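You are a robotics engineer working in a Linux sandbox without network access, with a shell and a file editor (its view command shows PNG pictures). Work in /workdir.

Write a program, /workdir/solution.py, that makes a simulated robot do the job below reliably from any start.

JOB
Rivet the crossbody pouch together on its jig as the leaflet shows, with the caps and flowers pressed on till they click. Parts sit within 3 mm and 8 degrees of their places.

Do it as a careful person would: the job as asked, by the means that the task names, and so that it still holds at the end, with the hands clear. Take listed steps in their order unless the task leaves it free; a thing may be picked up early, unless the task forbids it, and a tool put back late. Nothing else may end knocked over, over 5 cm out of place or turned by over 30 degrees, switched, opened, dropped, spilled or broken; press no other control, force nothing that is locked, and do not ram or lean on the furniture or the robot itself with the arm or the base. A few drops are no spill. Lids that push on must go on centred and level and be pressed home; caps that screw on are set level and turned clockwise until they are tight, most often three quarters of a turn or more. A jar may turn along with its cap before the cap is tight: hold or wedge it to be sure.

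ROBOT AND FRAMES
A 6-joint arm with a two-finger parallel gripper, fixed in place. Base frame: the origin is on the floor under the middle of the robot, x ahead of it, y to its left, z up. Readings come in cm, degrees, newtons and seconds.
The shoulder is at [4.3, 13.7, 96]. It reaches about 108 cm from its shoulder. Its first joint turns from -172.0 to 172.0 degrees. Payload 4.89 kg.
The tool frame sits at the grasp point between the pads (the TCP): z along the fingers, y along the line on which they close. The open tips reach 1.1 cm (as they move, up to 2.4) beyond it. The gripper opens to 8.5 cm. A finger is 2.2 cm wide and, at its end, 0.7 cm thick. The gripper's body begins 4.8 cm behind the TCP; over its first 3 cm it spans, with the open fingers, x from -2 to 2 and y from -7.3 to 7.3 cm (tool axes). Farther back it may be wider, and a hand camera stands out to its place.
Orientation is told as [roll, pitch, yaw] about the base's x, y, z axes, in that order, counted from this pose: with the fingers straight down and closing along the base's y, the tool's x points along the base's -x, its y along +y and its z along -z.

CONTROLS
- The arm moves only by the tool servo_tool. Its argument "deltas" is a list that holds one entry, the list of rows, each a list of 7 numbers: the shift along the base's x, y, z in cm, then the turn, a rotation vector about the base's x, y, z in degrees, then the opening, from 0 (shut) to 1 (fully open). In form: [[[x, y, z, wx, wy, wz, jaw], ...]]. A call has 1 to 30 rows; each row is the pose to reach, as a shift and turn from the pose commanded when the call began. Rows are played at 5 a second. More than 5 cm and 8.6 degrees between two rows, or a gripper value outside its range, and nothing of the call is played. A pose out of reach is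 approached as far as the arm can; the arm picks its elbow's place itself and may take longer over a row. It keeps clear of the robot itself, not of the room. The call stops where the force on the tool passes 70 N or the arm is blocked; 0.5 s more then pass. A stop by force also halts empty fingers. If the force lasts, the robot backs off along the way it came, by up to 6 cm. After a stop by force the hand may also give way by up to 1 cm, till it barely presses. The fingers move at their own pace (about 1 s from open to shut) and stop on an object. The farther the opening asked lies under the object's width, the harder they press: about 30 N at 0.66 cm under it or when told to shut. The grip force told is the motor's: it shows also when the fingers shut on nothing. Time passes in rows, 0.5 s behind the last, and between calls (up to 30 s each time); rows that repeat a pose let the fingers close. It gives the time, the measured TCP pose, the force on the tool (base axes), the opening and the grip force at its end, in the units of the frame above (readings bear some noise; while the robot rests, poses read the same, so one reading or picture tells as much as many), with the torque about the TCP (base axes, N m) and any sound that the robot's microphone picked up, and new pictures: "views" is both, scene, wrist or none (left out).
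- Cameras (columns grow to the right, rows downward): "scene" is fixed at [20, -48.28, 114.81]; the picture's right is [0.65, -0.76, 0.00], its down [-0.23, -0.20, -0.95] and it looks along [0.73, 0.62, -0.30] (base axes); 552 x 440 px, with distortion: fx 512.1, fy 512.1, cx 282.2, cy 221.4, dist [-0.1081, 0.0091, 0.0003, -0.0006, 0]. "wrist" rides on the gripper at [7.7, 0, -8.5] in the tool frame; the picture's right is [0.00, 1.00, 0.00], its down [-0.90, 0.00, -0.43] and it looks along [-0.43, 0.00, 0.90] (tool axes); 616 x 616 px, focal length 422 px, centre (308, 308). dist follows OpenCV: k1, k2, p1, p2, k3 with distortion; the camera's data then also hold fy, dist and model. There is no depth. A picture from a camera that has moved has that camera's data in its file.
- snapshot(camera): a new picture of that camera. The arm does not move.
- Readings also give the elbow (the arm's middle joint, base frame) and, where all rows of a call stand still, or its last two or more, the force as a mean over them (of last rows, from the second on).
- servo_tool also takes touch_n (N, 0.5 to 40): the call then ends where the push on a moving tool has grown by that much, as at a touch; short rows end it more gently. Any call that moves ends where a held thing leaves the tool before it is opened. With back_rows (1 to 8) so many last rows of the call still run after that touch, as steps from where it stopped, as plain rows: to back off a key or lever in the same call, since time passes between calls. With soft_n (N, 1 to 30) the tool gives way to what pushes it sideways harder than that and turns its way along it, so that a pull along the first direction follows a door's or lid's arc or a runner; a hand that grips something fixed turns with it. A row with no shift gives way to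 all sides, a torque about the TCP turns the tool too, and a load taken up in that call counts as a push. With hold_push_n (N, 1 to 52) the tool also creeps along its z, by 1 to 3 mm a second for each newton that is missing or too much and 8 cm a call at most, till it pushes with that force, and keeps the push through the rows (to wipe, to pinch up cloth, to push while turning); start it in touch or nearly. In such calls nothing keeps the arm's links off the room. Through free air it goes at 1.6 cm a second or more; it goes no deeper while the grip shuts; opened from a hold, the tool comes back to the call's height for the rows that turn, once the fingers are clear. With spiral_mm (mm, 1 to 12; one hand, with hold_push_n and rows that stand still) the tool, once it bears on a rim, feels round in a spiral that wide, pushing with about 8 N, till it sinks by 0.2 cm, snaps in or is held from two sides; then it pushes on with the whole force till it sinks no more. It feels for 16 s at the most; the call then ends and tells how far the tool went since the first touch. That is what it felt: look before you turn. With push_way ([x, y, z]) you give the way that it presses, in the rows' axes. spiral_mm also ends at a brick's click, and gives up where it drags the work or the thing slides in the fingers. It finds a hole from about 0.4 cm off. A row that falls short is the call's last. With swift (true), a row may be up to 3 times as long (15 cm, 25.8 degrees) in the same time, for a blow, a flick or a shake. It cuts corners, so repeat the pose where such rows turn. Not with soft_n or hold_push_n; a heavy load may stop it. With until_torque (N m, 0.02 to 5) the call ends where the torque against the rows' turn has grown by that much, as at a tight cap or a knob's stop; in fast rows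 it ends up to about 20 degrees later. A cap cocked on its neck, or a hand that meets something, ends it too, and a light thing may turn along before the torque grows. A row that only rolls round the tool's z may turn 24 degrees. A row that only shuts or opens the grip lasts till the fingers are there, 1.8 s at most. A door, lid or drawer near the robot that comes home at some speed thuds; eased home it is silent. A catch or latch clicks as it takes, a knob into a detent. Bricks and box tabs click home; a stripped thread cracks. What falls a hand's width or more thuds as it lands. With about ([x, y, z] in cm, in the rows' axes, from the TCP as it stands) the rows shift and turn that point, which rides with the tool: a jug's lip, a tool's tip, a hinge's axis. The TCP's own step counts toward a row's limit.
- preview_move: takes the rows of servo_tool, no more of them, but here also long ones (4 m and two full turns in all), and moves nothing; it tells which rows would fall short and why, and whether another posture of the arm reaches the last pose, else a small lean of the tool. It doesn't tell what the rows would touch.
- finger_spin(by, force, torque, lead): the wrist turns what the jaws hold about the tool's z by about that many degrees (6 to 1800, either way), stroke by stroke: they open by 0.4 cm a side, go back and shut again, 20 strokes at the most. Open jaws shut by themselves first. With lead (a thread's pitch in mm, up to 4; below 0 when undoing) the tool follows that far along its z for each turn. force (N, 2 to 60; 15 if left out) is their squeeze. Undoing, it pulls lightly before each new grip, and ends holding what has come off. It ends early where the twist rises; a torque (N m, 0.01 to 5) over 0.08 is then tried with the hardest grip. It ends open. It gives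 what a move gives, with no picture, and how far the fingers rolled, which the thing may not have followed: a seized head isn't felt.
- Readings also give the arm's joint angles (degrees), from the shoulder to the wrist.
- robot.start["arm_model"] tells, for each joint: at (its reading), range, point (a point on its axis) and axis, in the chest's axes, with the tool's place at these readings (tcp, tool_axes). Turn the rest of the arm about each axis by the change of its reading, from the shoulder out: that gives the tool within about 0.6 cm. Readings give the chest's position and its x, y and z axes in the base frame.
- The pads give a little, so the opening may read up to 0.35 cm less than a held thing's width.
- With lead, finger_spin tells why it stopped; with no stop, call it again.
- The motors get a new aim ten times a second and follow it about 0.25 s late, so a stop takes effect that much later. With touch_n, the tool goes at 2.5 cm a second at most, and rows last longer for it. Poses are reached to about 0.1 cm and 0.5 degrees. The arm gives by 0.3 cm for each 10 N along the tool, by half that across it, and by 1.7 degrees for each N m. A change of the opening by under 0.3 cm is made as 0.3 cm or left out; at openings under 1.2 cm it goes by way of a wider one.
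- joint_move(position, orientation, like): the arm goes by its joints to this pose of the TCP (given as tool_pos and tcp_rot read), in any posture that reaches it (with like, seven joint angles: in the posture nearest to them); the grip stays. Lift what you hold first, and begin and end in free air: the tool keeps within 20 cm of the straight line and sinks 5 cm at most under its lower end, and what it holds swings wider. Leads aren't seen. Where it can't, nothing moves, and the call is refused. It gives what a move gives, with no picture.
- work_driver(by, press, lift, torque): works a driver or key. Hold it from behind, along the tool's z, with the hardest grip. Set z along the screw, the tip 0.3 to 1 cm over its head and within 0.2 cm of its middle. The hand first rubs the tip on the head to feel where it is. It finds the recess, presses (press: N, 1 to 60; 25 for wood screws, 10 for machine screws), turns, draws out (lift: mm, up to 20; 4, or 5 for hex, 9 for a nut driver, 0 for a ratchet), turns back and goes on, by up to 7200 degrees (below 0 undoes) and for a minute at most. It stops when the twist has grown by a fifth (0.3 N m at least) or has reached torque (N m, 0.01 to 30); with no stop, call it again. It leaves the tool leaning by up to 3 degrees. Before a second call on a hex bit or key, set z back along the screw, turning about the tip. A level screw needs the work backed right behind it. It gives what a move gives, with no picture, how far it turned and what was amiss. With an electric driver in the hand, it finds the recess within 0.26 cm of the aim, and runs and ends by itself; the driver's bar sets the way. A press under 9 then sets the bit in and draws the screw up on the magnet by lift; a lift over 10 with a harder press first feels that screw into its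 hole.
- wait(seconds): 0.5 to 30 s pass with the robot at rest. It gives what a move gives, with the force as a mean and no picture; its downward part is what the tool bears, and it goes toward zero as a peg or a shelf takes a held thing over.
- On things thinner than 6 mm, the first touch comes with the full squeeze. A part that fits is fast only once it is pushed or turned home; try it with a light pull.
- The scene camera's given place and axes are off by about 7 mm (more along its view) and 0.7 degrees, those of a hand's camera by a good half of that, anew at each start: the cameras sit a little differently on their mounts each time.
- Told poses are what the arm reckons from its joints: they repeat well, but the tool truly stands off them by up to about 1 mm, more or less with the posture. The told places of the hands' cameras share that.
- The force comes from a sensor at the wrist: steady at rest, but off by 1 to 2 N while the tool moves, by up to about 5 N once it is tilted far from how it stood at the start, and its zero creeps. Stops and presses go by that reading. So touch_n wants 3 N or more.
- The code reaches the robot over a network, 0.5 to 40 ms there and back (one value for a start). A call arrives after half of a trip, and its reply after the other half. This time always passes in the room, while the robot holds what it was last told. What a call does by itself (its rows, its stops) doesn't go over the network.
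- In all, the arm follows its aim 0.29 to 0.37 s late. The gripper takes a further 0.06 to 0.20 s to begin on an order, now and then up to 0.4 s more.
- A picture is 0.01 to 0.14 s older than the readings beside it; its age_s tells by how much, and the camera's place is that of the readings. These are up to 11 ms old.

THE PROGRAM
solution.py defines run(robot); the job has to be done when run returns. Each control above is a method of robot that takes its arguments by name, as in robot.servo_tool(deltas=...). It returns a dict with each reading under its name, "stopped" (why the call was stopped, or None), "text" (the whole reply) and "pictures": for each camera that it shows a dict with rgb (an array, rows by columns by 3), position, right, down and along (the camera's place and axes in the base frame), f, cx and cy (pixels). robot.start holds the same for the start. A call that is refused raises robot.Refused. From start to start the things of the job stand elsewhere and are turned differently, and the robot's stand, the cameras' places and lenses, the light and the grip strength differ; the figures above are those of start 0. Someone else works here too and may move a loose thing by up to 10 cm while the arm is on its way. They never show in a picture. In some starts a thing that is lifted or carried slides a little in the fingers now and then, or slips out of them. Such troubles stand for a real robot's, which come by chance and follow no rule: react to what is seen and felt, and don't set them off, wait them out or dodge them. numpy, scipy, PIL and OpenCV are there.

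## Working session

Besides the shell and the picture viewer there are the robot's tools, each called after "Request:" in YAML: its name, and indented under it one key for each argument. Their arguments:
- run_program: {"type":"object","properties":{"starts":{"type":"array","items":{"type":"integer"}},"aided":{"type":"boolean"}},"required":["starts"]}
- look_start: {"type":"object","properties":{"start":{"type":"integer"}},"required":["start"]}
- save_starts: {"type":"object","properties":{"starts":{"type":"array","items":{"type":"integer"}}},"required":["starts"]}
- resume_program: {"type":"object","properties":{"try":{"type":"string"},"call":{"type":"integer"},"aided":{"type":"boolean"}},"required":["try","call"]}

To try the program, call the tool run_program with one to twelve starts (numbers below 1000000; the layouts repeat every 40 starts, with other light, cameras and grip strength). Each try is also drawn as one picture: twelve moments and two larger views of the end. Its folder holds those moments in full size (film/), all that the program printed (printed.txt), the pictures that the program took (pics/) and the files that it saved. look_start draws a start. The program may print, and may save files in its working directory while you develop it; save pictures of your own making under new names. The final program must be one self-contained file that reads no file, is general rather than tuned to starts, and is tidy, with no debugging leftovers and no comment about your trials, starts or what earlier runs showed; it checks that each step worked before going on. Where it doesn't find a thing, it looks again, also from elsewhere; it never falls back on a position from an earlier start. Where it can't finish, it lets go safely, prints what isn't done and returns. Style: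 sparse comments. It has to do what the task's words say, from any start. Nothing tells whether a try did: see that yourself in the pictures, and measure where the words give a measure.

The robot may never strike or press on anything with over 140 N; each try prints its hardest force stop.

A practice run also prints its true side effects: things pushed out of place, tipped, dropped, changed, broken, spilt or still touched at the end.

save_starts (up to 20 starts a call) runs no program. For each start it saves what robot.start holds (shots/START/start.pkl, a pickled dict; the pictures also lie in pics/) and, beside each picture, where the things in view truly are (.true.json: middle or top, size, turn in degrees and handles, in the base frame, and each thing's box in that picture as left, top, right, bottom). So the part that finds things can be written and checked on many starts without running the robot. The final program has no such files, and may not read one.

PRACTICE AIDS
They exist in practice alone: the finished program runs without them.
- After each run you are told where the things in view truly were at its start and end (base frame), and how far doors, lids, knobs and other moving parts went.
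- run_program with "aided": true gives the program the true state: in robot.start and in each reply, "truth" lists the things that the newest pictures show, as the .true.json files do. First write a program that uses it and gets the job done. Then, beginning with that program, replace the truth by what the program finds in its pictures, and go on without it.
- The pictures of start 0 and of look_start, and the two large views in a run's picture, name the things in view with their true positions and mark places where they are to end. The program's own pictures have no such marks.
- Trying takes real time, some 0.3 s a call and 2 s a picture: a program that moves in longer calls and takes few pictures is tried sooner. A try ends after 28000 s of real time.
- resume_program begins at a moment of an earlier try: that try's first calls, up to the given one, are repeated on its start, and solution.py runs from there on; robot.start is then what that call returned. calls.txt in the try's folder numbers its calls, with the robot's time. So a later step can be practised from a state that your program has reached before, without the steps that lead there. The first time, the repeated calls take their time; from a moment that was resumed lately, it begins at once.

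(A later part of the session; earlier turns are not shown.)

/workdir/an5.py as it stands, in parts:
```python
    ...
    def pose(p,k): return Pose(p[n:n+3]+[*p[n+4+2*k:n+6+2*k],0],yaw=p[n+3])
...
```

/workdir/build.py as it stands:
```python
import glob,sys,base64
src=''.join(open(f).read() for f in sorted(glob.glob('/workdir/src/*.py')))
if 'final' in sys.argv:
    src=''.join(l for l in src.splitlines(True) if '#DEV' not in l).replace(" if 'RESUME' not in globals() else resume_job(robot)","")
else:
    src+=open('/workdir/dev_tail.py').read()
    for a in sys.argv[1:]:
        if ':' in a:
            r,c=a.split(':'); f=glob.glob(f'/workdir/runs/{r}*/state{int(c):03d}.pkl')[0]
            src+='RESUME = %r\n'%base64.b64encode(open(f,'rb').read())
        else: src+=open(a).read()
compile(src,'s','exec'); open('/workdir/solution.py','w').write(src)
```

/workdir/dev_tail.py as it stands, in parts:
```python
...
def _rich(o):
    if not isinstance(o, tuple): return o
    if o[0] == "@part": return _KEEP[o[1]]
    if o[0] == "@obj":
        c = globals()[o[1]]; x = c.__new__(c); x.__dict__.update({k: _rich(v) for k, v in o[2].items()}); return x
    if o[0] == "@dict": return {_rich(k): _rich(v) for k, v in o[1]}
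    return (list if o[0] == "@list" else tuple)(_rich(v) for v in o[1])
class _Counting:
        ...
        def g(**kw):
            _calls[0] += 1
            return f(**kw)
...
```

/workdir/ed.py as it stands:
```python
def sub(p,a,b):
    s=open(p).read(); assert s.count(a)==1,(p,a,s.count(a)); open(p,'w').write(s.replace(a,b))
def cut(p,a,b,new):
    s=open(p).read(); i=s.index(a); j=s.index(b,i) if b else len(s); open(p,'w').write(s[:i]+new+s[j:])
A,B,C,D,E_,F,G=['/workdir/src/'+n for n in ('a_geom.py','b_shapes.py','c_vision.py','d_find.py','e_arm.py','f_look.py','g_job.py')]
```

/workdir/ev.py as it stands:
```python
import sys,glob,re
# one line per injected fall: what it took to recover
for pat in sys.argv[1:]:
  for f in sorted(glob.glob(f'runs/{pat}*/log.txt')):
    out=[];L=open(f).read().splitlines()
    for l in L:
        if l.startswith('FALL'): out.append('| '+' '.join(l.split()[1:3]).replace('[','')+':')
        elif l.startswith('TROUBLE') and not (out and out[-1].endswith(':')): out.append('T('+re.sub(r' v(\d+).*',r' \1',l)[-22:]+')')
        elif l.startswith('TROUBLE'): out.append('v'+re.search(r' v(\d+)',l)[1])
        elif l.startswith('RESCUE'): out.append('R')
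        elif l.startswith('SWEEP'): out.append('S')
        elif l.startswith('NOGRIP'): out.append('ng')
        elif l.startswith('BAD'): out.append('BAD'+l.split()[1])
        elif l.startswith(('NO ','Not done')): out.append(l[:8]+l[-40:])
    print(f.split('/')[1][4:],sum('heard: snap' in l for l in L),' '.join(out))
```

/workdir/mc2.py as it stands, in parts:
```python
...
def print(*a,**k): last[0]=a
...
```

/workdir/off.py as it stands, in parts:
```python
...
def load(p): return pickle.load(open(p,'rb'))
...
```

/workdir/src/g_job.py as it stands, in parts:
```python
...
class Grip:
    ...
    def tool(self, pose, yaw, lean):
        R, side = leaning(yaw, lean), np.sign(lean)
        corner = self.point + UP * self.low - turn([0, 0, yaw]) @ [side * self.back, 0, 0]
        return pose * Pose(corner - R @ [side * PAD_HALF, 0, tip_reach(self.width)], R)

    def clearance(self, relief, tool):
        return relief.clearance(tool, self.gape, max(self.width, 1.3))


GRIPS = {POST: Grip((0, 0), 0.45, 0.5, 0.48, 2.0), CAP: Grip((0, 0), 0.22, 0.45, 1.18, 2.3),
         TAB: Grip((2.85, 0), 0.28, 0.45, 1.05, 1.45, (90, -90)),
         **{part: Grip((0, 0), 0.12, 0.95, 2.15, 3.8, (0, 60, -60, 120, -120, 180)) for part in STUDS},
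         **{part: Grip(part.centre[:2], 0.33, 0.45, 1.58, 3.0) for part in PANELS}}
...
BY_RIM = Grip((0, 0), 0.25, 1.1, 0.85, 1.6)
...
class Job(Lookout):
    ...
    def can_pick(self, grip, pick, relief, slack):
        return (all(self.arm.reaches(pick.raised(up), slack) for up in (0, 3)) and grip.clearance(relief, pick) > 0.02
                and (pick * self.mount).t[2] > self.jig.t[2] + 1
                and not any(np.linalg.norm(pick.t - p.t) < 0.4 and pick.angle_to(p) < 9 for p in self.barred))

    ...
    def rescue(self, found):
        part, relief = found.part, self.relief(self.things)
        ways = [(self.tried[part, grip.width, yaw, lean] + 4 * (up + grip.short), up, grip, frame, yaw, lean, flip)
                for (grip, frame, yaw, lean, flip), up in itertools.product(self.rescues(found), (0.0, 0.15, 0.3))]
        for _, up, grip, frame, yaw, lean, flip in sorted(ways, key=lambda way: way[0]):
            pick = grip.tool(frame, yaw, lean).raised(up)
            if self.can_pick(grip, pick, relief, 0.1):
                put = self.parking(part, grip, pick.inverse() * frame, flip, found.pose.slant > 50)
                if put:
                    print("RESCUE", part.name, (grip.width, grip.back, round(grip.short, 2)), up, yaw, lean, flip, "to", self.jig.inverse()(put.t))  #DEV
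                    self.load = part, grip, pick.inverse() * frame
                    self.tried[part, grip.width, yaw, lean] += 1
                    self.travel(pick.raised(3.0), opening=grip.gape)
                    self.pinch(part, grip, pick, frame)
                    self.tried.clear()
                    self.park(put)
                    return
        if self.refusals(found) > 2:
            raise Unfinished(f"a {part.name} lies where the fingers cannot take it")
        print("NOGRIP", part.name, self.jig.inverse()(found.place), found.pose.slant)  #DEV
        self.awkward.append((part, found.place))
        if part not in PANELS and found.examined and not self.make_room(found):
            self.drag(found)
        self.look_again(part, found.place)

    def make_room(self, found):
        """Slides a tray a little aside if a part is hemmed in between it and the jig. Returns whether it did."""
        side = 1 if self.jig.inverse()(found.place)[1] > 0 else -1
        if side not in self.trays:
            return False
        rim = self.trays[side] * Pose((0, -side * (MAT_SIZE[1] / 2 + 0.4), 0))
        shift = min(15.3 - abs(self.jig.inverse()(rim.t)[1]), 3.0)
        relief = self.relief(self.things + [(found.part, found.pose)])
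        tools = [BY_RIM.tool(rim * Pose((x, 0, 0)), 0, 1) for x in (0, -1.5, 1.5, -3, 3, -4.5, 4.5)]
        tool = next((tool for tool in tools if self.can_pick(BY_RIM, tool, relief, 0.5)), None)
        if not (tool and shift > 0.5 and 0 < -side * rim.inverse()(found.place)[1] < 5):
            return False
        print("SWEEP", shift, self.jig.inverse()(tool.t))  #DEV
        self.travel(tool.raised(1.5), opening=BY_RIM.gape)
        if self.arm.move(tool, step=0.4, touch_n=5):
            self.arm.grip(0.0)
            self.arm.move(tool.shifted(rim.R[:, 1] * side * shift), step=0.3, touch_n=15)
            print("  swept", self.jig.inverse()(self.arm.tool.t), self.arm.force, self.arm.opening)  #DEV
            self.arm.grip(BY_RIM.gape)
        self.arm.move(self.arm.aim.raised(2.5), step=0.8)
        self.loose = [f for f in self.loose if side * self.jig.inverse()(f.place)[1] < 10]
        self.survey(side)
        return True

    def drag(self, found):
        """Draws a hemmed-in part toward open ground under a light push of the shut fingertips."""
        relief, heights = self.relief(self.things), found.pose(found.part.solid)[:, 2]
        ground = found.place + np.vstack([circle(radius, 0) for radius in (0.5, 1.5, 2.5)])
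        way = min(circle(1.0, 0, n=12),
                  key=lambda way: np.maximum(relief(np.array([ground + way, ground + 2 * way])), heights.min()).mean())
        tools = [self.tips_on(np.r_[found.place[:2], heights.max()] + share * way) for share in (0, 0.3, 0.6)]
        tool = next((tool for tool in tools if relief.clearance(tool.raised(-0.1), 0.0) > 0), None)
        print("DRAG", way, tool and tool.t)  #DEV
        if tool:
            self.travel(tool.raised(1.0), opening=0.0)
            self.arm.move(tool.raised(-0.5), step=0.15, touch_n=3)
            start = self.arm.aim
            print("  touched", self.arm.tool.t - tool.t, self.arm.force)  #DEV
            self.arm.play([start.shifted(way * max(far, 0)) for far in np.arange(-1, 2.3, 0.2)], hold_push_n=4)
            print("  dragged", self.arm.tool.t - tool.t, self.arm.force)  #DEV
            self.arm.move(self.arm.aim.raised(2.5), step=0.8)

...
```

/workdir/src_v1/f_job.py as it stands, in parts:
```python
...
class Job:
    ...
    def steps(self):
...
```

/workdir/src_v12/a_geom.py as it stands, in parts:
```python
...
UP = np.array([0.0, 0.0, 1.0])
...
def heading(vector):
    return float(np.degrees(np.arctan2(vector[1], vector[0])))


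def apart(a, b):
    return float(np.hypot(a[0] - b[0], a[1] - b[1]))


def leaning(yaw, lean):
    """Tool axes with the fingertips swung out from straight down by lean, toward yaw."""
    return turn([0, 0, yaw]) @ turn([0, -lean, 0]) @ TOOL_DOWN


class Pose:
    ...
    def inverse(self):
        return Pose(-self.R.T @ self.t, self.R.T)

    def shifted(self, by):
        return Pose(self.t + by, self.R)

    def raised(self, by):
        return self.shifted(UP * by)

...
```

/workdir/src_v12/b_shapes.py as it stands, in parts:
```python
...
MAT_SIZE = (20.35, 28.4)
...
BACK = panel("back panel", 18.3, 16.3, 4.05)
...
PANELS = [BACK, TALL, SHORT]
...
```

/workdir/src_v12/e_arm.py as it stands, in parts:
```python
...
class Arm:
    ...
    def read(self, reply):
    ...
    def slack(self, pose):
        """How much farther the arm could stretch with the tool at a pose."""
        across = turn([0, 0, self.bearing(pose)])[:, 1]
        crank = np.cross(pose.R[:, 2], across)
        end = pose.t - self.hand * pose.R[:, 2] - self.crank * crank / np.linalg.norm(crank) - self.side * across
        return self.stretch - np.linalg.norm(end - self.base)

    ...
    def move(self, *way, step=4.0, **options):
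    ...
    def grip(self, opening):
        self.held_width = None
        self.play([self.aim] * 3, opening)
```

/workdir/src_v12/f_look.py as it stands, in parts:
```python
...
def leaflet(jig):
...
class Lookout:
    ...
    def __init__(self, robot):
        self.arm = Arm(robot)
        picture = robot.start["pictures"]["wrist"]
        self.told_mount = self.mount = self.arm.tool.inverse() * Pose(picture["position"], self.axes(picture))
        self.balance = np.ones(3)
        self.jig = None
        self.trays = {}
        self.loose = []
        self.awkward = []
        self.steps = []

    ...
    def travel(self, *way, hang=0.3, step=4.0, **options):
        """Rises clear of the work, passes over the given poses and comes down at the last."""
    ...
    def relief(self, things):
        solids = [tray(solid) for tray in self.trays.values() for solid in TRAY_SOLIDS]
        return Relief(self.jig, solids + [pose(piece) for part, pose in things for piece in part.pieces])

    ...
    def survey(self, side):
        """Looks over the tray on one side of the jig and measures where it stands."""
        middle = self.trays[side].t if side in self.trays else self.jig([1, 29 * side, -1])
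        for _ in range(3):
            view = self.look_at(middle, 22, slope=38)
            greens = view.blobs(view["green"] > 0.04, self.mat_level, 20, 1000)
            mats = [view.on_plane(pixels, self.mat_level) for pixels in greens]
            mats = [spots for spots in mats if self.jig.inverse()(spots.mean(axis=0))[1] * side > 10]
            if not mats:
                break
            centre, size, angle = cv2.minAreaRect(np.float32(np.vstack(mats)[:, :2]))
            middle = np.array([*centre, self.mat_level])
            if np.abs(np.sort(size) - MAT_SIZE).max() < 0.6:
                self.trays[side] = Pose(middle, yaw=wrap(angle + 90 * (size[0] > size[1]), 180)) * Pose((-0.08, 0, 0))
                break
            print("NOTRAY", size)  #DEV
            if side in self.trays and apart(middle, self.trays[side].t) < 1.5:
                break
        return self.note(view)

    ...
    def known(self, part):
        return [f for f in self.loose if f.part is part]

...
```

Request:
run_program:
  starts: [30,35]

```text
start 30: the program ran to its end; ended at 291 s after 114 calls; force stops 0; side effects: none; picture: runs/051_start30/film.png
truly, at the start (base frame, cm): rivet post middle [78.8, 9.2, 76.3], turned -87.0 degrees; rivet post middle [79.0, 5.0, 76.3], turned -87.0 degrees; rivet post middle [79.2, 0.8, 76.3], turned -87.0 degrees; rivet post middle [83.0, 9.4, 76.3], turned -87.0 degrees; rivet post middle [83.2, 5.2, 76.3], turned -87.0 degrees; rivet post middle [83.4, 1.0, 76.3], turned -87.0 degrees; back panel middle [87.1, 62.4, 76.2], turned -87.0 degrees; tall pocket middle [87.4, 48.3, 76.2], turned -87.0 degrees; short pocket middle [91.5, -9.5, 76.2], turned -87.0 degrees; strap tab middle [80.6, -6.2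, 76.0], turned -87.0 degrees; strap tab middle [81.0, -13.2, 76.0], turned -87.0 degrees; rivet cap middle [87.2, 9.6, 76.0], turned -87.0 degrees; rivet cap middle [87.4, 5.4, 76.0], turned -87.0 degrees; rivet cap middle [87.6, 1.2, 76.0], turned -87.0 degrees; rivet cap middle [91.4, 9.8, 76.0], turned -87.0 degrees; rivet cap middle [91.6, 5.6, 76.0], turned -87.0 degrees
truly, at the end (base frame, cm): rivet post middle [94.8, 30.9, 77.0], turned -87.0 degrees; rivet post middle [94.8, 22.1, 77.0], turned -87.0 degrees; rivet post middle [85.3, 22.1, 77.0], turned -87.0 degrees; rivet post middle [98.8, 30.9, 77.0], turned -69.0 degrees; rivet post middle [98.8, 22.1, 77.0], turned 151.0 degrees; rivet post middle [85.3, 30.9, 77.0], turned -81.0 degrees; back panel middle [87.1, 62.4, 76.2], turned -87.0 degrees; tall pocket middle [87.4, 48.3, 76.2], turned -87.0 degrees; short pocket middle [91.5, -9.5, 76.2], turned -87.0 degrees; strap tab middle [80.6, -6.2, 76.0], turned -87.0 degrees; strap tab middle [81.0, -13.2, 76.0], turned -87.0 degrees; rivet cap middle [87.2, 9.6, 76.0], turned -87.0 degrees; rivet cap middle [87.4, 5.4, 76.0], turned -87.0 degrees; rivet cap middle [87.6, 1.2, 76.0], turned -87.0 degrees; rivet cap middle [91.4, 9.8, 76.0], turned -87.0 degrees; rivet cap middle [91.6, 5.6, 76.0], turned -87.0 degrees
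Not done: back panel, tall pocket, short pocket, left tab, right tab, cap 1, cap 2, cap 3, cap 4, cap 5, cap 6, yellow flower, pink flower (a back panel lies where the fingers cannot take it).

start 35: the program ran to its end; ended at 631 s after 285 calls; force stops 0; side effects: none; picture: runs/051_start35/film.png
truly, at the start (base frame, cm): rivet post middle [80.1, 5.9, 76.3], turned -94.0 degrees; rivet post middle [79.8, 1.7, 76.3], turned -94.0 degrees; rivet post middle [79.5, -2.5, 76.3], turned -94.0 degrees; rivet post middle [84.3, 5.6, 76.3], turned -94.0 degrees; rivet post middle [84.0, 1.4, 76.3], turned -94.0 degrees; rivet post middle [83.7, -2.7, 76.3], turned -94.0 degrees; back panel middle [87.1, 57.5, 76.2], turned -91.0 degrees; tall pocket middle [86.5, 43.5, 76.2], turned -91.0 degrees; short pocket middle [90.4, -14.2, 76.2], turned -94.0 degrees; strap tab middle [80.0, -9.5, 76.0], turned -94.0 degrees; strap tab middle [79.5, -16.5, 76.0], turned -94.0 degrees; rivet cap middle [88.4, 5.3, 76.0], turned -94.0 degrees; rivet cap middle [88.2, 1.1, 76.0], turned -94.0 degrees; rivet cap middle [87.9, -3.0, 76.0], turned -94.0 degrees; rivet cap middle [92.6, 5.0, 76.0], turned -94.0 degrees; rivet cap middle [92.3, 0.8, 76.0], turned -94.0 degrees
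truly, at the end (base frame, cm): back panel middle [94.1, 21.4, 77.1], turned -90.0 degrees; tall pocket middle [92.1, 21.4, 77.3], turned -90.0 degrees; short pocket middle [90.1, 21.5, 77.6], turned -90.0 degrees; strap tab middle [98.8, 28.0, 77.5], turned 90.0 degrees; strap tab middle [98.8, 14.8, 77.5], turned -91.0 degrees; rivet cap middle [98.8, 17.0, 77.7], turned -24.0 degrees; rivet cap middle [94.8, 17.1, 77.7], turned -94.0 degrees; rivet cap middle [85.3, 25.9, 77.7], turned -95.0 degrees; rivet cap middle [98.8, 25.9, 77.7], turned -95.0 degrees; rivet cap middle [94.8, 25.9, 77.7], turned -94.0 degrees; rivet cap middle [85.3, 17.1, 77.7], turned -95.0 degrees; felt flower middle [88.2, 23.1, 77.8], turned -90.0 degrees; felt flower middle [90.0, 19.6, 77.8], turned -90.0 degrees; rivet jig middle [94.0, 21.5, 76.1], turned -90.0 degrees; crossbody pouch leaflet middle [118.5, 21.5, 88.3], turned -90.0 degrees; rivet tray middle [87.0, -6.4, 75.6], turned -94.0 degrees
Done: the pouch is riveted together.
```

```bash
cd /workdir && sed -n '/== step 6/,$p' runs/051_start30/log.txt | cut -c1-170 | head -14; sed -n '/== step 11/,/== step 14/p' runs/051_start35/log.txt | grep -v "^plan\|twist" | cut -c1-130
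```

```text
== step 6 call 96 t 236.3
after v55 rivet post [98.82 30.9  76.09] d [ 0.05  0.04 -0.  ] [-0.46  0.46  0.  ] [1.] [62]
after v55 rivet post [98.86 22.04 76.09] d [ 0.08 -0.02 -0.  ] [-0.31 -0.    0.  ] [1.] [62]
after v55 rivet post [94.84 30.86 76.09] d [ 0.06 -0.01 -0.  ] [ 0.81 -0.09 -0.  ] [1.] [67]
after v55 rivet post [94.85 22.04 76.09] d [ 0.05 -0.02 -0.  ] [-0.69 -1.64 -0.  ] [1.] [67]
after v55 rivet post [85.33 30.91 76.09] d [ 0.05  0.03 -0.  ] [ 1.26 -0.56  0.  ] [0.99] [89]
after v55 rivet post [85.34 22.01 76.09] d [ 0.05 -0.03  0.  ] [-1.3  -0.66  0.  ] [0.99] [89]
== step 6 call 97 t 239.2
note v56 [('bpa', 1.3, 35.8), ('tpo', 2.2, 21.9)] odd []
NOGRIP back panel [ 1.27 35.84 -0.69] 0.027247453978891837
note v57 [('bpa', 1.3, 35.8)] odd []
note v58 [] odd []
EXAMINED v61 back panel [ 1.26 35.84 -0.68] [('back panel', array([-6.84, 35.4 , -0.87]), 0, 3, 2.78)]
== step 6 call 103 t 256.0
== step 11 call 124 t 266.7
after v47 strap tab [98.9  25.86 76.87] d [0.1  0.03 0.02] [ 0.17  0.14 -0.21] [0.55 0.99 0.07] [152 103  27]
after v47 strap tab [98.77 16.94 76.85] d [-0.   -0.09  0.  ] [-0.26  0.18 -0.45] [0.62 0.99 0.  ] [151 107  26]
== step 11 call 125 t 269.6
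close v48 rivet cap [88.4   5.33 75.52] d [-0.14  0.02  0.  ] [0. 0. 0.] [0.99] [77]
grip rivet cap 1.2 21.4 [ 0.01  0.03 -0.  ] [-0.43  0.29  0.46] 76.3
   ! 280.8 ['stopped in row 10: the held thing left the tool; the commanded pose is now the measured one'] [-0.3  0.1  0.1]
TROUBLE cap 1 the part left the fingers v48 [10.33  0.52  5.1 ] 0.0
Cap 1: the part left the fingers. Trying again.
note v49 [] odd [('back panel', 3.4, 0.0), ('back panel', 3.4, 0.0), ('back panel', 3.3, 0.1), ('rivet post', 8.7, -2.6)]
EXAMINED v52 rivet post [ 8.7  -2.62  1.19] [('rivet cap', array([ 8.61, -2.08,  1.29]), 90, -41, 2.53)]
after v53 strap tab [98.92 25.87 76.85] d [0.11 0.04 0.01] [ 0.52 -0.24 -0.01] [0.51 0.99 0.04] [152 105  27]
after v53 strap tab [98.77 16.92 76.87] d [-0.01 -0.11  0.02] [-0.32  0.   -0.65] [0.59 1.   0.  ] [150 106  26]
== step 11 call 136 t 299.6
RESCUE rivet cap (1.18, 0.0, 0.0) 0.0 180 -52 90.00005124500217 to [ -5.92 -16.76   1.77]
grip rivet cap 1.12 21.4 [0.   0.01 0.01] [-0.7  -0.19  0.08] 40.3
note v54 [('rca', -2.6, -18.3), ('rca', 7.5, -16.5)] odd []
note v55 [] odd []
EXAMINED v58 rivet post [ -2.65 -18.29  -0.38] [('rivet cap', array([ -2.74, -18.31,   0.1 ]), 180, 0, 2.49)]
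EXAMINED v61 rivet post [  7.53 -16.51  -0.43] [('rivet cap', array([  7.43, -16.43,  -0.91]), 0, 0, 2.64)]
== step 11 call 152 t 347.7
close v62 rivet cap [92.6   5.04 75.49] d [-0.01  0.   -0.  ] [-0.  0.  0.] [0.99] [77]
grip rivet cap 1.2 22.0 [ 0.02 -0.02  0.02] [-0.52  0.17  0.33] 65.7
hand v63 rivet cap [98.82 25.83 78.49] d [-0.01 -0.02 -0.  ] [-0.01 -0.08  0.01] [0.77] [52]
mark v63 post's tip [98.8  25.86 76.1 ] d [-0.01  0.03 -0.  ] [ 0.  0. -0.] [1.] [15]
  probe [0. 0. 0.] [-0.    0.05  0.78] [-0.02  0.01  0.14] [-0.01 -0.08  0.01] [-0.7  0.5  1.9]
   ! 366.8 ['heard: snap'] [-2.1 -1.7 15.8]
  push 1.1 [-0.04 -0.01 -0.14] [-2.1 -1.7 15.8]
== step 12 call 164 t 371.5
RESCUE rivet cap (1.18, 0.0, 0.0) 0.0 180 -52 97 to [-7.4  18.89  1.67]
grip rivet cap 1.16 22.0 [ 0.03 -0.01 -0.  ] [-0.72 -1.17  0.6 ] 71.5
note v64 [('rca', -3.0, 18.9)] odd []
note v65 [] odd [('back panel', 3.1, 1.6), ('back panel', 3.1, 1.6), ('back panel', 3.1, 1.6)]
EXAMINED v68 rivet post [-2.96 18.86 -0.43] [('rivet cap', array([-2.59, 18.95, -0.34]), 90, -109, 2.64)]
== step 12 call 178 t 408.3
RESCUE rivet cap (1.18, 0.0, 0.0) 0.0 180 -52 90.00000888012057 to [-7.29 18.9   1.77]
grip rivet cap 1.12 22.0 [ 0.01 -0.03 -0.01] [-1.41  0.06  0.5 ] 80.8
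note v69 [('rca', -5.5, 18.9)] odd []
note v70 [] odd [('back panel', 3.1, 1.5), ('back panel', 3.0, 1.5), ('back panel', 3.1, 1.5)]
EXAMINED v73 rivet post [-5.47 18.85 -0.43] [('rivet cap', array([-5.42, 18.88, -0.89]), 0, 0, 2.71)]
== step 12 call 193 t 452.2
close v74 rivet cap [79.95 40.42 75.5 ] d [-0.03 -0.02  0.  ] [ 0.  0. -0.] [1.] [77]
grip rivet cap 1.12 21.4 [-0.01 -0.04  0.03] [-0.77  0.23  0.23] 70.0
hand v75 rivet cap [98.72 16.98 78.47] d [ 0.   -0.01 -0.  ] [-0.01 -0.04  0.  ] [0.78] [45]
mark v75 post's tip [98.81 17.03 76.1 ] d [ 0.06 -0.    0.  ] [-0. -0.  0.] [1.] [12]
  probe [0. 0. 0.] [-0.02  0.04  0.79] [0.   0.02 0.18] [ 0.08 -0.04  0.03] [-0.7  0.3  0.6]
   ! 473.4 ['heard: snap'] [-0.5  0.2 14.8]
  push 1.1 [-0.05 -0.   -0.22] [-0.5  0.2 14.8]
== step 13 call 206 t 478.1
close v76 rivet cap [92.27  0.84 75.52] d [-0.15  0.05 -0.  ] [ 0. -0.  0.] [0.99] [77]
grip rivet cap 1.2 21.4 [0.09 0.01 0.04] [-0.44  0.13  0.36] 66.9
hand v77 rivet cap [94.83 25.83 78.43] d [-0.   -0.01  0.01] [-0.   -0.09 -0.  ] [0.86] [51]
mark v77 post's tip [94.82 25.87 76.1 ] d [0.   0.01 0.  ] [0. 0. 0.] [1.] [14]
  probe [0. 0. 0.] [-0.    0.02  0.82] [0.03 0.02 0.19] [-0.    0.01 -0.  ] [-1.5 -0.2  1.9]
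   ! 496.1 ['heard: snap'] [-0.4  0.3 15.9]
  push 1.1 [-0.06 -0.02 -0.1 ] [-0.4  0.3 15.9]
== step 14 call 218 t 500.6
```

```bash
cd /workdir && cat > /tmp/r.py <<'E'
exec(open('off.py').read())
j=Job.__new__(Job); j.__dict__.update(_rich(load('runs/051_start30/state097.pkl')['state']))
j.steps=list(leaflet(j.jig))
for s in j.steps[:6]: s.done=True
k=_rich(load('runs/051_start30/state103.pkl')['state']); j.loose=k['loose']; j.trays=k['trays']
f=j.known(BACK)[0]; j.loose.remove(f); rel=j.relief(j.things); g=GRIPS[BACK]; arm=j.arm
print('knob',f.pose(BACK.centre),'stretch',arm.stretch,'hand',arm.hand,'base',arm.base,'side',arm.side,'crank',arm.crank,'tray',j.trays[1].t)
seat=j.steps[6].seat
for lean in (38,42,46,50,54,58,62):
    for yaw in (12,24,36):
        p=g.tool(f.pose,yaw,lean); q=g.tool(seat,yaw,lean)
        print(lean,yaw,'slack %.2f %.2f'%(arm.slack(p),arm.slack(p.raised(3))),'clear %.2f'%g.clearance(rel,p),'cam %.1f'%((p*j.mount).t[2]-j.jig.t[2]),'| place slack %.2f'%arm.slack(q),'clear %.2f'%j.relief(j.seated).clearance(q,3.0),'cam',np.round(j.jig.inverse()((q*j.mount).t),1))
E
python /tmp/r.py; grep -h "^plan back" runs/0[345]*/log.txt | awk '{print $4,$5,$6}' | sort | uniq -c | sort -k3n | tr '\n' ';'
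```

```text
knob [94.678 62.724 76.211] stretch 81.70542964914462 hand 24.220000000000013 base [ 6.    0.   96.01] side 13.399588999999999 crank 9.986458999999996 tray [87.324 55.321 75.512]
38 12 slack -3.26 -3.15 clear 0.33 cam 4.4 | place slack 7.34 clear 0.38 cam [ 3.5 -2.3  5.3]
38 24 slack -2.41 -2.30 clear 0.33 cam 4.4 | place slack 7.33 clear 0.38 cam [ 4.2 -4.9  5.3]
38 36 slack -2.18 -2.07 clear 0.33 cam 4.4 | place slack 6.67 clear 0.38 cam [ 5.5 -7.3  5.3]
42 12 slack -2.43 -2.27 clear 0.33 cam 3.5 | place slack 8.27 clear 0.38 cam [ 3.2 -2.4  4.4]
42 24 slack -1.50 -1.33 clear 0.33 cam 3.5 | place slack 8.27 clear 0.38 cam [ 3.9 -5.   4.4]
42 36 slack -1.25 -1.08 clear 0.33 cam 3.5 | place slack 7.58 clear 0.38 cam [ 5.3 -7.5  4.4]
46 12 slack -1.77 -1.54 clear 0.33 cam 2.6 | place slack 9.04 clear 0.37 cam [ 2.9 -2.4  3.5]
46 24 slack -0.76 -0.52 clear 0.33 cam 2.6 | place slack 9.05 clear 0.37 cam [ 3.7 -5.1  3.5]
46 36 slack -0.48 -0.24 clear 0.33 cam 2.6 | place slack 8.31 clear 0.37 cam [ 5.1 -7.7  3.5]
50 12 slack -1.28 -0.98 clear 0.33 cam 1.7 | place slack 9.64 clear 0.37 cam [ 2.7 -2.5  2.6]
50 24 slack -0.18 0.12 clear 0.33 cam 1.7 | place slack 9.65 clear 0.37 cam [ 3.5 -5.2  2.6]
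50 36 slack 0.12 0.43 clear 0.33 cam 1.7 | place slack 8.87 clear 0.37 cam [ 4.9 -7.8  2.6]
54 12 slack -0.96 -0.59 clear 0.33 cam 0.8 | place slack 10.05 clear 0.37 cam [ 2.6 -2.5  1.6]
54 24 slack 0.22 0.59 clear 0.33 cam 0.7 | place slack 10.06 clear 0.37 cam [ 3.4 -5.3  1.6]
54 36 slack 0.54 0.92 clear 0.33 cam 0.7 | place slack 9.23 clear 0.37 cam [ 4.8 -7.8  1.6]
58 12 slack -0.81 -0.38 clear 0.33 cam -0.2 | place slack 10.27 clear 0.36 cam [ 2.6 -2.5  0.7]
58 24 slack 0.44 0.88 clear 0.33 cam -0.2 | place slack 10.27 clear 0.36 cam [ 3.4 -5.3  0.7]
58 36 slack 0.78 1.22 clear 0.33 cam -0.2 | place slack 9.38 clear 0.36 cam [ 4.8 -7.9  0.7]
62 12 slack -0.85 -0.35 clear 0.33 cam -1.1 | place slack 10.30 clear 0.36 cam [ 2.6 -2.5 -0.3]
62 24 slack 0.47 0.99 clear 0.33 cam -1.1 | place slack 10.28 clear 0.36 cam [ 3.4 -5.3 -0.3]
62 36 slack 0.82 1.34 clear 0.33 cam -1.1 | place slack 9.32 clear 0.36 cam [ 4.8 -7.9 -0.3]
      6 0.9 18.0 24;     18 0.9 18.0 12;     73 0.9 18.0 0;      6 0.9 20.0 24;      6 0.9 22.0 12;      6 0.9 22.0 24;      2 0.9 24.0 24;      4 0.9 24.0 12;      2 0.9 26.0 24;      5 0.9 30.0 45;     13 0.9 30.0 24;     10 0.9 32.0 24;     16 0.9 34.0 24;      2 0.9 40.0 24;     10 0.9 42.0 45;     12 0.9 44.0 24;
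```

```bash
cd /workdir && python - <<'E'
from ed import *
cut(G,"    def make_room(self, found):","    def drag(self",'''    def make_room(self, found):
        """Draws a tray nearer if a part on it is out of reach, or aside if a part is hemmed in between it
        and the jig. Returns whether it did."""
        side = 1 if self.jig.inverse()(found.place)[1] > 0 else -1
        if side not in self.trays:
            return False
        rim = self.trays[side] * Pose((0, -side * (MAT_SIZE[1] / 2 + 0.4), 0))
        outside = -side * rim.inverse()(found.place)[1]
        handle = found.pose(found.part.centre)
        if outside < 0 and self.arm.slack(Pose(handle + UP, leaning(heading(handle - self.arm.base), 40))) < 1:
            way = -rim.R[:, 0] * 3.5
        elif 0 < outside < 5 and found.part not in PANELS:
            way = rim.R[:, 1] * side * np.clip(15.3 - abs(self.jig.inverse()(rim.t)[1]), 0, 3)
        else:
            return False
        relief = self.relief(self.things + [(found.part, found.pose)])
        tools = [BY_RIM.tool(rim * Pose((x, 0, 0)), 0, 1) for x in (0, -1.5, 1.5, -3, 3, -4.5, 4.5, -6, -7.5)]
        tool = next((tool for tool in tools if self.can_pick(BY_RIM, tool, relief, 0.5)), None)
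        if not tool or np.linalg.norm(way) < 0.5 or apart(self.trays[side].t + way, self.tray_homes[side]) > 4.2:
            return False
        print("SWEEP", way, self.jig.inverse()(tool.t))  #DEV
        self.travel(tool.raised(1.5), opening=BY_RIM.gape)
        if self.arm.move(tool, step=0.4, touch_n=5):
            self.arm.grip(0.0)
            self.arm.move(tool.shifted(way), step=0.3, touch_n=15)
            print("  swept", self.jig.inverse()(self.arm.tool.t), self.arm.force, self.arm.opening)  #DEV
            self.arm.grip(BY_RIM.gape)
        self.arm.move(self.arm.aim.raised(2.5), step=0.8)
        self.loose = [f for f in self.loose if side * self.jig.inverse()(f.place)[1] < 10]
        self.survey(side)
        return True

''')
sub(G,'''        if part not in PANELS and found.examined and not self.make_room(found):
''','''        if found.examined and not self.make_room(found) and part not in PANELS:
''')
sub(F,'''        self.trays = {}
''','''        self.trays, self.tray_homes = {}, {}
''')
sub(F,'''Pose((-0.08, 0, 0))
''','''Pose((-0.08, 0, 0))
                self.tray_homes.setdefault(side, middle)
''')
E
python build.py; cat > /tmp/r2.py <<'E'
exec(open('/tmp/r.py').read().split("print('knob'")[0])
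rim=j.trays[1]*Pose((0,-14.6,0))
for x in (0,-1.5,-3,-4.5,-6,-7.5):
    t=BY_RIM.tool(rim*Pose((x,0,0)),0,1); print(x,round(arm.slack(t),2),round(arm.slack(t.raised(3)),2),round(BY_RIM.clearance(rel,t),2))
h=f.pose(BACK.centre); print(arm.slack(Pose(h+UP,leaning(heading(h-arm.base),40))))
E
python /tmp/r2.py
```

```text
0 1.21 0.93 0.25
-1.5 2.6 2.31 0.25
-3 3.98 3.68 0.25
-4.5 5.36 5.05 0.25
-6 6.73 6.42 0.25
-7.5 8.1 7.79 0.25
-2.951756613354789
```

Request:
run_program:
  starts: [30,70,110]

```text
start 30: the program ran to its end; ended at 586 s after 263 calls; force stops 0; side effects: none; picture: runs/052_start30/film.png
truly, at the start (base frame, cm): rivet post middle [78.8, 9.2, 76.3], turned -87.0 degrees; rivet post middle [79.0, 5.0, 76.3], turned -87.0 degrees; rivet post middle [79.2, 0.8, 76.3], turned -87.0 degrees; rivet post middle [83.0, 9.4, 76.3], turned -87.0 degrees; rivet post middle [83.2, 5.2, 76.3], turned -87.0 degrees; rivet post middle [83.4, 1.0, 76.3], turned -87.0 degrees; back panel middle [87.1, 62.4, 76.2], turned -87.0 degrees; tall pocket middle [87.4, 48.3, 76.2], turned -87.0 degrees; short pocket middle [91.5, -9.5, 76.2], turned -87.0 degrees; strap tab middle [80.6, -6.2, 76.0], turned -87.0 degrees; strap tab middle [81.0, -13.2, 76.0], turned -87.0 degrees; rivet cap middle [87.2, 9.6, 76.0], turned -87.0 degrees; rivet cap middle [87.4, 5.4, 76.0], turned -87.0 degrees; rivet cap middle [87.6, 1.2, 76.0], turned -87.0 degrees; rivet cap middle [91.4, 9.8, 76.0], turned -87.0 degrees; rivet cap middle [91.6, 5.6, 76.0], turned -87.0 degrees
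truly, at the end (base frame, cm): back panel middle [94.1, 26.4, 77.1], turned -90.0 degrees; tall pocket middle [92.1, 26.4, 77.3], turned -90.0 degrees; short pocket middle [90.1, 26.4, 77.6], turned -90.0 degrees; strap tab middle [98.8, 33.0, 77.5], turned 89.0 degrees; strap tab middle [98.8, 20.0, 77.5], turned -94.0 degrees; rivet cap middle [98.8, 22.1, 77.7], turned -87.0 degrees; rivet cap middle [94.8, 22.1, 77.7], turned -87.0 degrees; rivet cap middle [85.3, 30.9, 77.7], turned -86.0 degrees; rivet cap middle [98.8, 30.9, 77.7], turned -86.0 degrees; rivet cap middle [94.8, 30.9, 77.7], turned -84.0 degrees; rivet cap middle [85.3, 22.1, 77.7], turned -87.0 degrees; felt flower middle [88.2, 28.0, 77.8], turned -90.0 degrees; felt flower middle [90.0, 24.5, 77.8], turned -89.0 degrees; rivet jig middle [94.0, 26.5, 76.1], turned -90.0 degrees; crossbody pouch leaflet middle [118.5, 26.5, 88.3], turned -90.0 degrees; rivet tray middle [87.2, -2.2, 75.6], turned -87.0 degrees
Done: the pouch is riveted together.

start 70: the program ran to its end; ended at 507 s after 241 calls; force stops 0; side effects: none; picture: runs/052_start70/film.png
truly, at the start (base frame, cm): rivet post middle [78.8, 9.2, 76.3], turned -87.0 degrees; rivet post middle [79.0, 5.0, 76.3], turned -87.0 degrees; rivet post middle [79.2, 0.8, 76.3], turned -87.0 degrees; rivet post middle [83.0, 9.4, 76.3], turned -87.0 degrees; rivet post middle [83.2, 5.2, 76.3], turned -87.0 degrees; rivet post middle [83.4, 1.0, 76.3], turned -87.0 degrees; back panel middle [87.1, 62.4, 76.2], turned -87.0 degrees; tall pocket middle [87.4, 48.3, 76.2], turned -87.0 degrees; short pocket middle [91.5, -9.5, 76.2], turned -87.0 degrees; strap tab middle [80.6, -6.2, 76.0], turned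 -87.0 degrees; strap tab middle [81.0, -13.2, 76.0], turned -87.0 degrees; rivet cap middle [87.2, 9.6, 76.0], turned -87.0 degrees; rivet cap middle [87.4, 5.4, 76.0], turned -87.0 degrees; rivet cap middle [87.6, 1.2, 76.0], turned -87.0 degrees; rivet cap middle [91.4, 9.8, 76.0], turned -87.0 degrees; rivet cap middle [91.6, 5.6, 76.0], turned -87.0 degrees
truly, at the end (base frame, cm): back panel middle [94.0, 26.5, 77.1], turned -90.0 degrees; tall pocket middle [92.1, 26.5, 77.3], turned -90.0 degrees; short pocket middle [90.1, 26.5, 77.6], turned -90.0 degrees; strap tab middle [98.7, 33.1, 77.5], turned 91.0 degrees; strap tab middle [98.8, 19.9, 77.5], turned -91.0 degrees; rivet cap middle [98.8, 22.1, 77.7], turned -86.0 degrees; rivet cap middle [94.8, 22.1, 77.7], turned -87.0 degrees; rivet cap middle [85.3, 30.9, 77.7], turned -87.0 degrees; rivet cap middle [98.8, 30.9, 77.7], turned -87.0 degrees; rivet cap middle [94.8, 30.9, 77.7], turned -87.0 degrees; rivet cap middle [85.3, 22.1, 77.7], turned -87.0 degrees; felt flower middle [88.2, 28.1, 77.8], turned -86.0 degrees; felt flower middle [90.0, 24.6, 77.8], turned -90.0 degrees; rivet jig middle [94.0, 26.5, 76.1], turned -90.0 degrees; crossbody pouch leaflet middle [118.5, 26.5, 88.3], turned -90.0 degrees; rivet tray middle [87.2, -2.2, 75.6], turned -87.0 degrees
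Done: the pouch is riveted together.

start 110: the program ran to its end; ended at 854 s after 361 calls; force stops 0; side effects: none; picture: runs/052_start110/film.png
truly, at the start (base frame, cm): rivet post middle [78.8, 9.1, 76.3], turned -87.0 degrees; rivet post middle [79.0, 5.0, 76.3], turned -87.0 degrees; rivet post middle [79.2, 0.8, 76.3], turned -87.0 degrees; rivet post middle [83.0, 9.4, 76.3], turned -87.0 degrees; rivet post middle [83.2, 5.2, 76.3], turned -87.0 degrees; rivet post middle [83.4, 1.0, 76.3], turned -87.0 degrees; back panel middle [87.1, 62.3, 76.2], turned -87.0 degrees; tall pocket middle [87.5, 48.3, 76.2], turned -87.0 degrees; short pocket middle [91.5, -9.6, 76.2], turned -87.0 degrees; strap tab middle [80.6, -6.2, 76.0], turned -87.0 degrees; strap tab middle [81.0, -13.2, 76.0], turned -87.0 degrees; rivet cap middle [87.2, 9.6, 76.0], turned -87.0 degrees; rivet cap middle [87.4, 5.4, 76.0], turned -87.0 degrees; rivet cap middle [87.6, 1.2, 76.0], turned -87.0 degrees; rivet cap middle [91.4, 9.8, 76.0], turned -87.0 degrees; rivet cap middle [91.6, 5.6, 76.0], turned -87.0 degrees
truly, at the end (base frame, cm): back panel middle [94.0, 26.5, 77.1], turned -90.0 degrees; tall pocket middle [92.1, 26.5, 77.3], turned -90.0 degrees; short pocket middle [90.0, 26.5, 77.6], turned -90.0 degrees; strap tab middle [98.7, 33.0, 77.5], turned 91.0 degrees; strap tab middle [98.8, 19.9, 77.5], turned -91.0 degrees; rivet cap middle [98.8, 22.1, 77.7], turned -87.0 degrees; rivet cap middle [94.8, 22.1, 77.7], turned -87.0 degrees; rivet cap middle [85.3, 30.9, 77.7], turned 177.0 degrees; rivet cap middle [98.8, 30.9, 77.7], turned -87.0 degrees; rivet cap middle [94.8, 30.9, 77.7], turned -87.0 degrees; rivet cap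 middle [85.3, 22.1, 77.7], turned -86.0 degrees; felt flower middle [88.1, 28.1, 77.8], turned -90.0 degrees; felt flower middle [89.9, 24.6, 77.8], turned -90.0 degrees; rivet jig middle [94.0, 26.5, 76.1], turned -90.0 degrees; crossbody pouch leaflet middle [118.5, 26.5, 88.3], turned -90.0 degrees; rivet tray middle [87.5, -2.1, 75.6], turned -88.0 degrees
truly, parts that move: sewing pedal turns from 0 (shut) to 11 (open) degrees: -0 at the start, -0 to -0 on the way, -0 at the end
Done: the pouch is riveted together.
```

```bash
cd /workdir && python ev.py 052; sed -n '/== step 6/,/== step 7/p' runs/052_start70/log.txt | grep -v "^after\|^==" | cut -c1-150 | head -30
```

```text
start110 8 T(rt left the fingers 18) T(is not where it was 32) ng ng S T(rt left the fingers 70) R T(rt left the fingers 94) R T(issed the rivet cap 99) R T(ssed the rivet cap 104) R T(ssed the rivet cap 109) ng
start30 8 T(rt left the fingers 33) ng ng ng S
start70 8 ng ng ng S
note v31 [('tpo', 2.1, 21.9), ('bpa', 1.2, 35.8)] odd []
NOGRIP back panel [ 1.23 35.84 -0.68] 0.08175772452093727
note v32 [('bpa', 1.2, 35.8)] odd []
note v33 [] odd []
EXAMINED v36 back panel [ 1.24 35.83 -0.68] [('back panel', array([-6.87, 35.4 , -0.92]), 0, 3, 2.9)]
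NOGRIP back panel [ 1.23 35.83 -0.68] 0.12372690153730508
note v37 [('bpa', 1.3, 35.8)] odd []
note v38 [] odd []
EXAMINED v41 back panel [ 1.27 35.81 -0.7 ] [('back panel', array([-6.86, 35.39, -0.91]), 0, 3, 2.9)]
NOGRIP back panel [ 1.24 35.81 -0.67] 0.10335658706875081
SWEEP [-3.49 -0.19 -0.  ] [ 2.8  14.28  1.78]
  swept [-0.65 14.07  1.76] [ 0.4 -0.1  0. ] 0.52
note v42 [('bpa', -2.1, 35.8), ('tpo', -1.3, 21.8)] odd []
note v43 [] odd []
note v44 [] odd []
plan back panel 0.9 42.0 24 3 0.28
close v45 back panel [75.07 61.91 75.56] d [-0.04 -0.01  0.05] [-0.27 -0.02  0.05] [0.99 0.96 0.63] [136  78 106]
plan back panel 0.9 42.0 24 3 0.33
grip back panel 1.6 30.3 [-0.04  0.04  0.02] [-0.94 -0.95 -1.19] 19.3
hand v46 back panel [85.26 26.46 81.76] d [-0.06 -0.02 -0.01] [ 0.01 -0.1  -0.01] [0.97 0.61 0.  ] [142  51  64]
  twist -0.011270249077426797 0.5608585915812738
hand v47 back panel [85.28 26.55 78.57] d [-0.03  0.   -0.  ] [-0.13  0.06  0.03] [0.94 0.84 0.02] [140  49  64]
  twist 0.034063511943287494 0.5900440214333394
  probe [0. 0. 0.] [0.05 0.01 1.55] [ 0.02 -0.    0.94] [0.02 0.31 0.16] [-1.  -0.7 -0.3]
  laid [ 0.01 -0.02  0.37] [0.32 0.01 0.2 ] [-1.4 -1.1  4.8]
```

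```bash
cd /workdir && grep "== step 6" runs/052_start70/log.txt; cat > /tmp/r3.py <<'E'
exec(open('off.py').read())
for fn in sorted(glob.glob('runs/052_start70/state*.pkl'))[7:11]:
    k=_rich(load(fn)['state']); print(fn[-7:],[(f.part.name,f.examined,np.round(f.place,1)) for f in k['loose'] if f.part is BACK],{s:np.round(t.t,1) for s,t in k['trays'].items()},k['tray_homes'].keys())
E
python /tmp/r3.py; grep -c NOTRAY runs/052*/log.txt; grep -A30 "left the fingers v94" runs/052_start110/log.txt | grep -E "TROUBLE|RESCUE|EXAM|grip|DRAG" | cut -c1-160; grep -A8 "^DRAG" runs/052_start110/log.txt | cut -c1-160
```

```text
== step 6 call 66 t 141.2
== step 6 call 67 t 144.1
== step 6 call 73 t 160.8
== step 6 call 78 t 176.2
== step 6 call 87 t 197.6
067.pkl [] {-1: array([87.1, -2.2, 75.6])} dict_keys([-1])
073.pkl [('back panel', True, array([86.5, 62.4, 75.8]))] {-1: array([87.1, -2.2, 75.6]), 1: array([87.3, 55.4, 75.6])} dict_keys([-1, 1])
078.pkl [('back panel', True, array([86.5, 62.4, 75.8]))] {-1: array([87.1, -2.2, 75.6]), 1: array([87.3, 55.4, 75.6])} dict_keys([-1, 1])
087.pkl [('back panel', False, array([83.2, 62.3, 75.8]))] {-1: array([87.1, -2.2, 75.6]), 1: array([83.9, 55.3, 75.6])} dict_keys([-1, 1])
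runs/052_start110/log.txt:0
runs/052_start30/log.txt:0
runs/052_start70/log.txt:0
TROUBLE cap 5 the part left the fingers v94 [  2.07 -16.04   5.14] 0.0
EXAMINED v99 rivet post [  9.61 -19.83  -0.43] [('rivet cap', array([  9.6 , -19.88,  -0.93]), 0, 0, 2.55)]
RESCUE rivet cap (1.18, 0.45, 0.0) 0.15 60 38 0 to [ -5.59 -20.07   2.06]
grip rivet cap 0.0 26.5 [-0.03 -0.01  0.01] [-0.59 -0.04 -0.89] 61.0
TROUBLE cap 5 the fingers missed the rivet cap v99 [  9.04 -20.81   2.02] 2.27
EXAMINED v104 rivet post [ 10.1  -19.35  -0.43] [('rivet cap', array([ 10.07, -19.39,  -0.9 ]), 0, 0, 2.62)]
RESCUE rivet cap (1.2, 1.5, np.float64(0.63)) 0.3 60 18.0 0 to [ -5.61 -21.69   2.15]
grip rivet cap 0.0 26.9 [ 0.01 -0.01  0.15] [-0.69 -0.08  1.46] 49.4
TROUBLE cap 5 the fingers missed the rivet cap v104 [  9.48 -20.42   2.17] 2.2
EXAMINED v109 rivet post [ 10.1  -19.35  -0.43] [('rivet cap', array([ 10.11, -19.38,  -0.91]), 0, 0, 2.67)]
RESCUE rivet cap (1.2, 1.5, np.float64(0.63)) 0.3 -120 -18.0 0 to [ -3.34 -19.97   2.15]
grip rivet cap 0.0 26.8 [ 0.04 -0.05  0.15] [-0.49 -0.16  0.89] 49.0
TROUBLE cap 5 the fingers missed the rivet cap v109 [  9.55 -20.44   2.17] 1.6
EXAMINED v114 rivet post [ 10.2  -19.28  -0.43] [('rivet cap', array([ 10.19, -19.34,  -0.91]), 0, 0, 2.66)]
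DRAG [-0.87 -0.5   0.  ] [95.56  7.16 78.8 ]
   ! 676.7 ['stopped in row 9: the force on the tool changed by as much as was asked; the commanded pose now lies on the ro'] [-0.8  0.2  0. ]
  touched [ 0.04 -0.01  0.04] [-0.8  0.2  0. ]
  dragged [-1.84 -1.08  0.06] [1.6 1.4 4. ]
note v115 [('rca', 8.6, -20.2)] odd []
note v116 [] odd []
EXAMINED v119 rivet post [  8.63 -20.15  -0.43] [('rivet cap', array([  8.58, -20.23,  -0.93]), 0, 0, 2.69)]
== step 15 call 282 t 697.6
plan rivet cap 0.9 22.0 0 90 0.08
```

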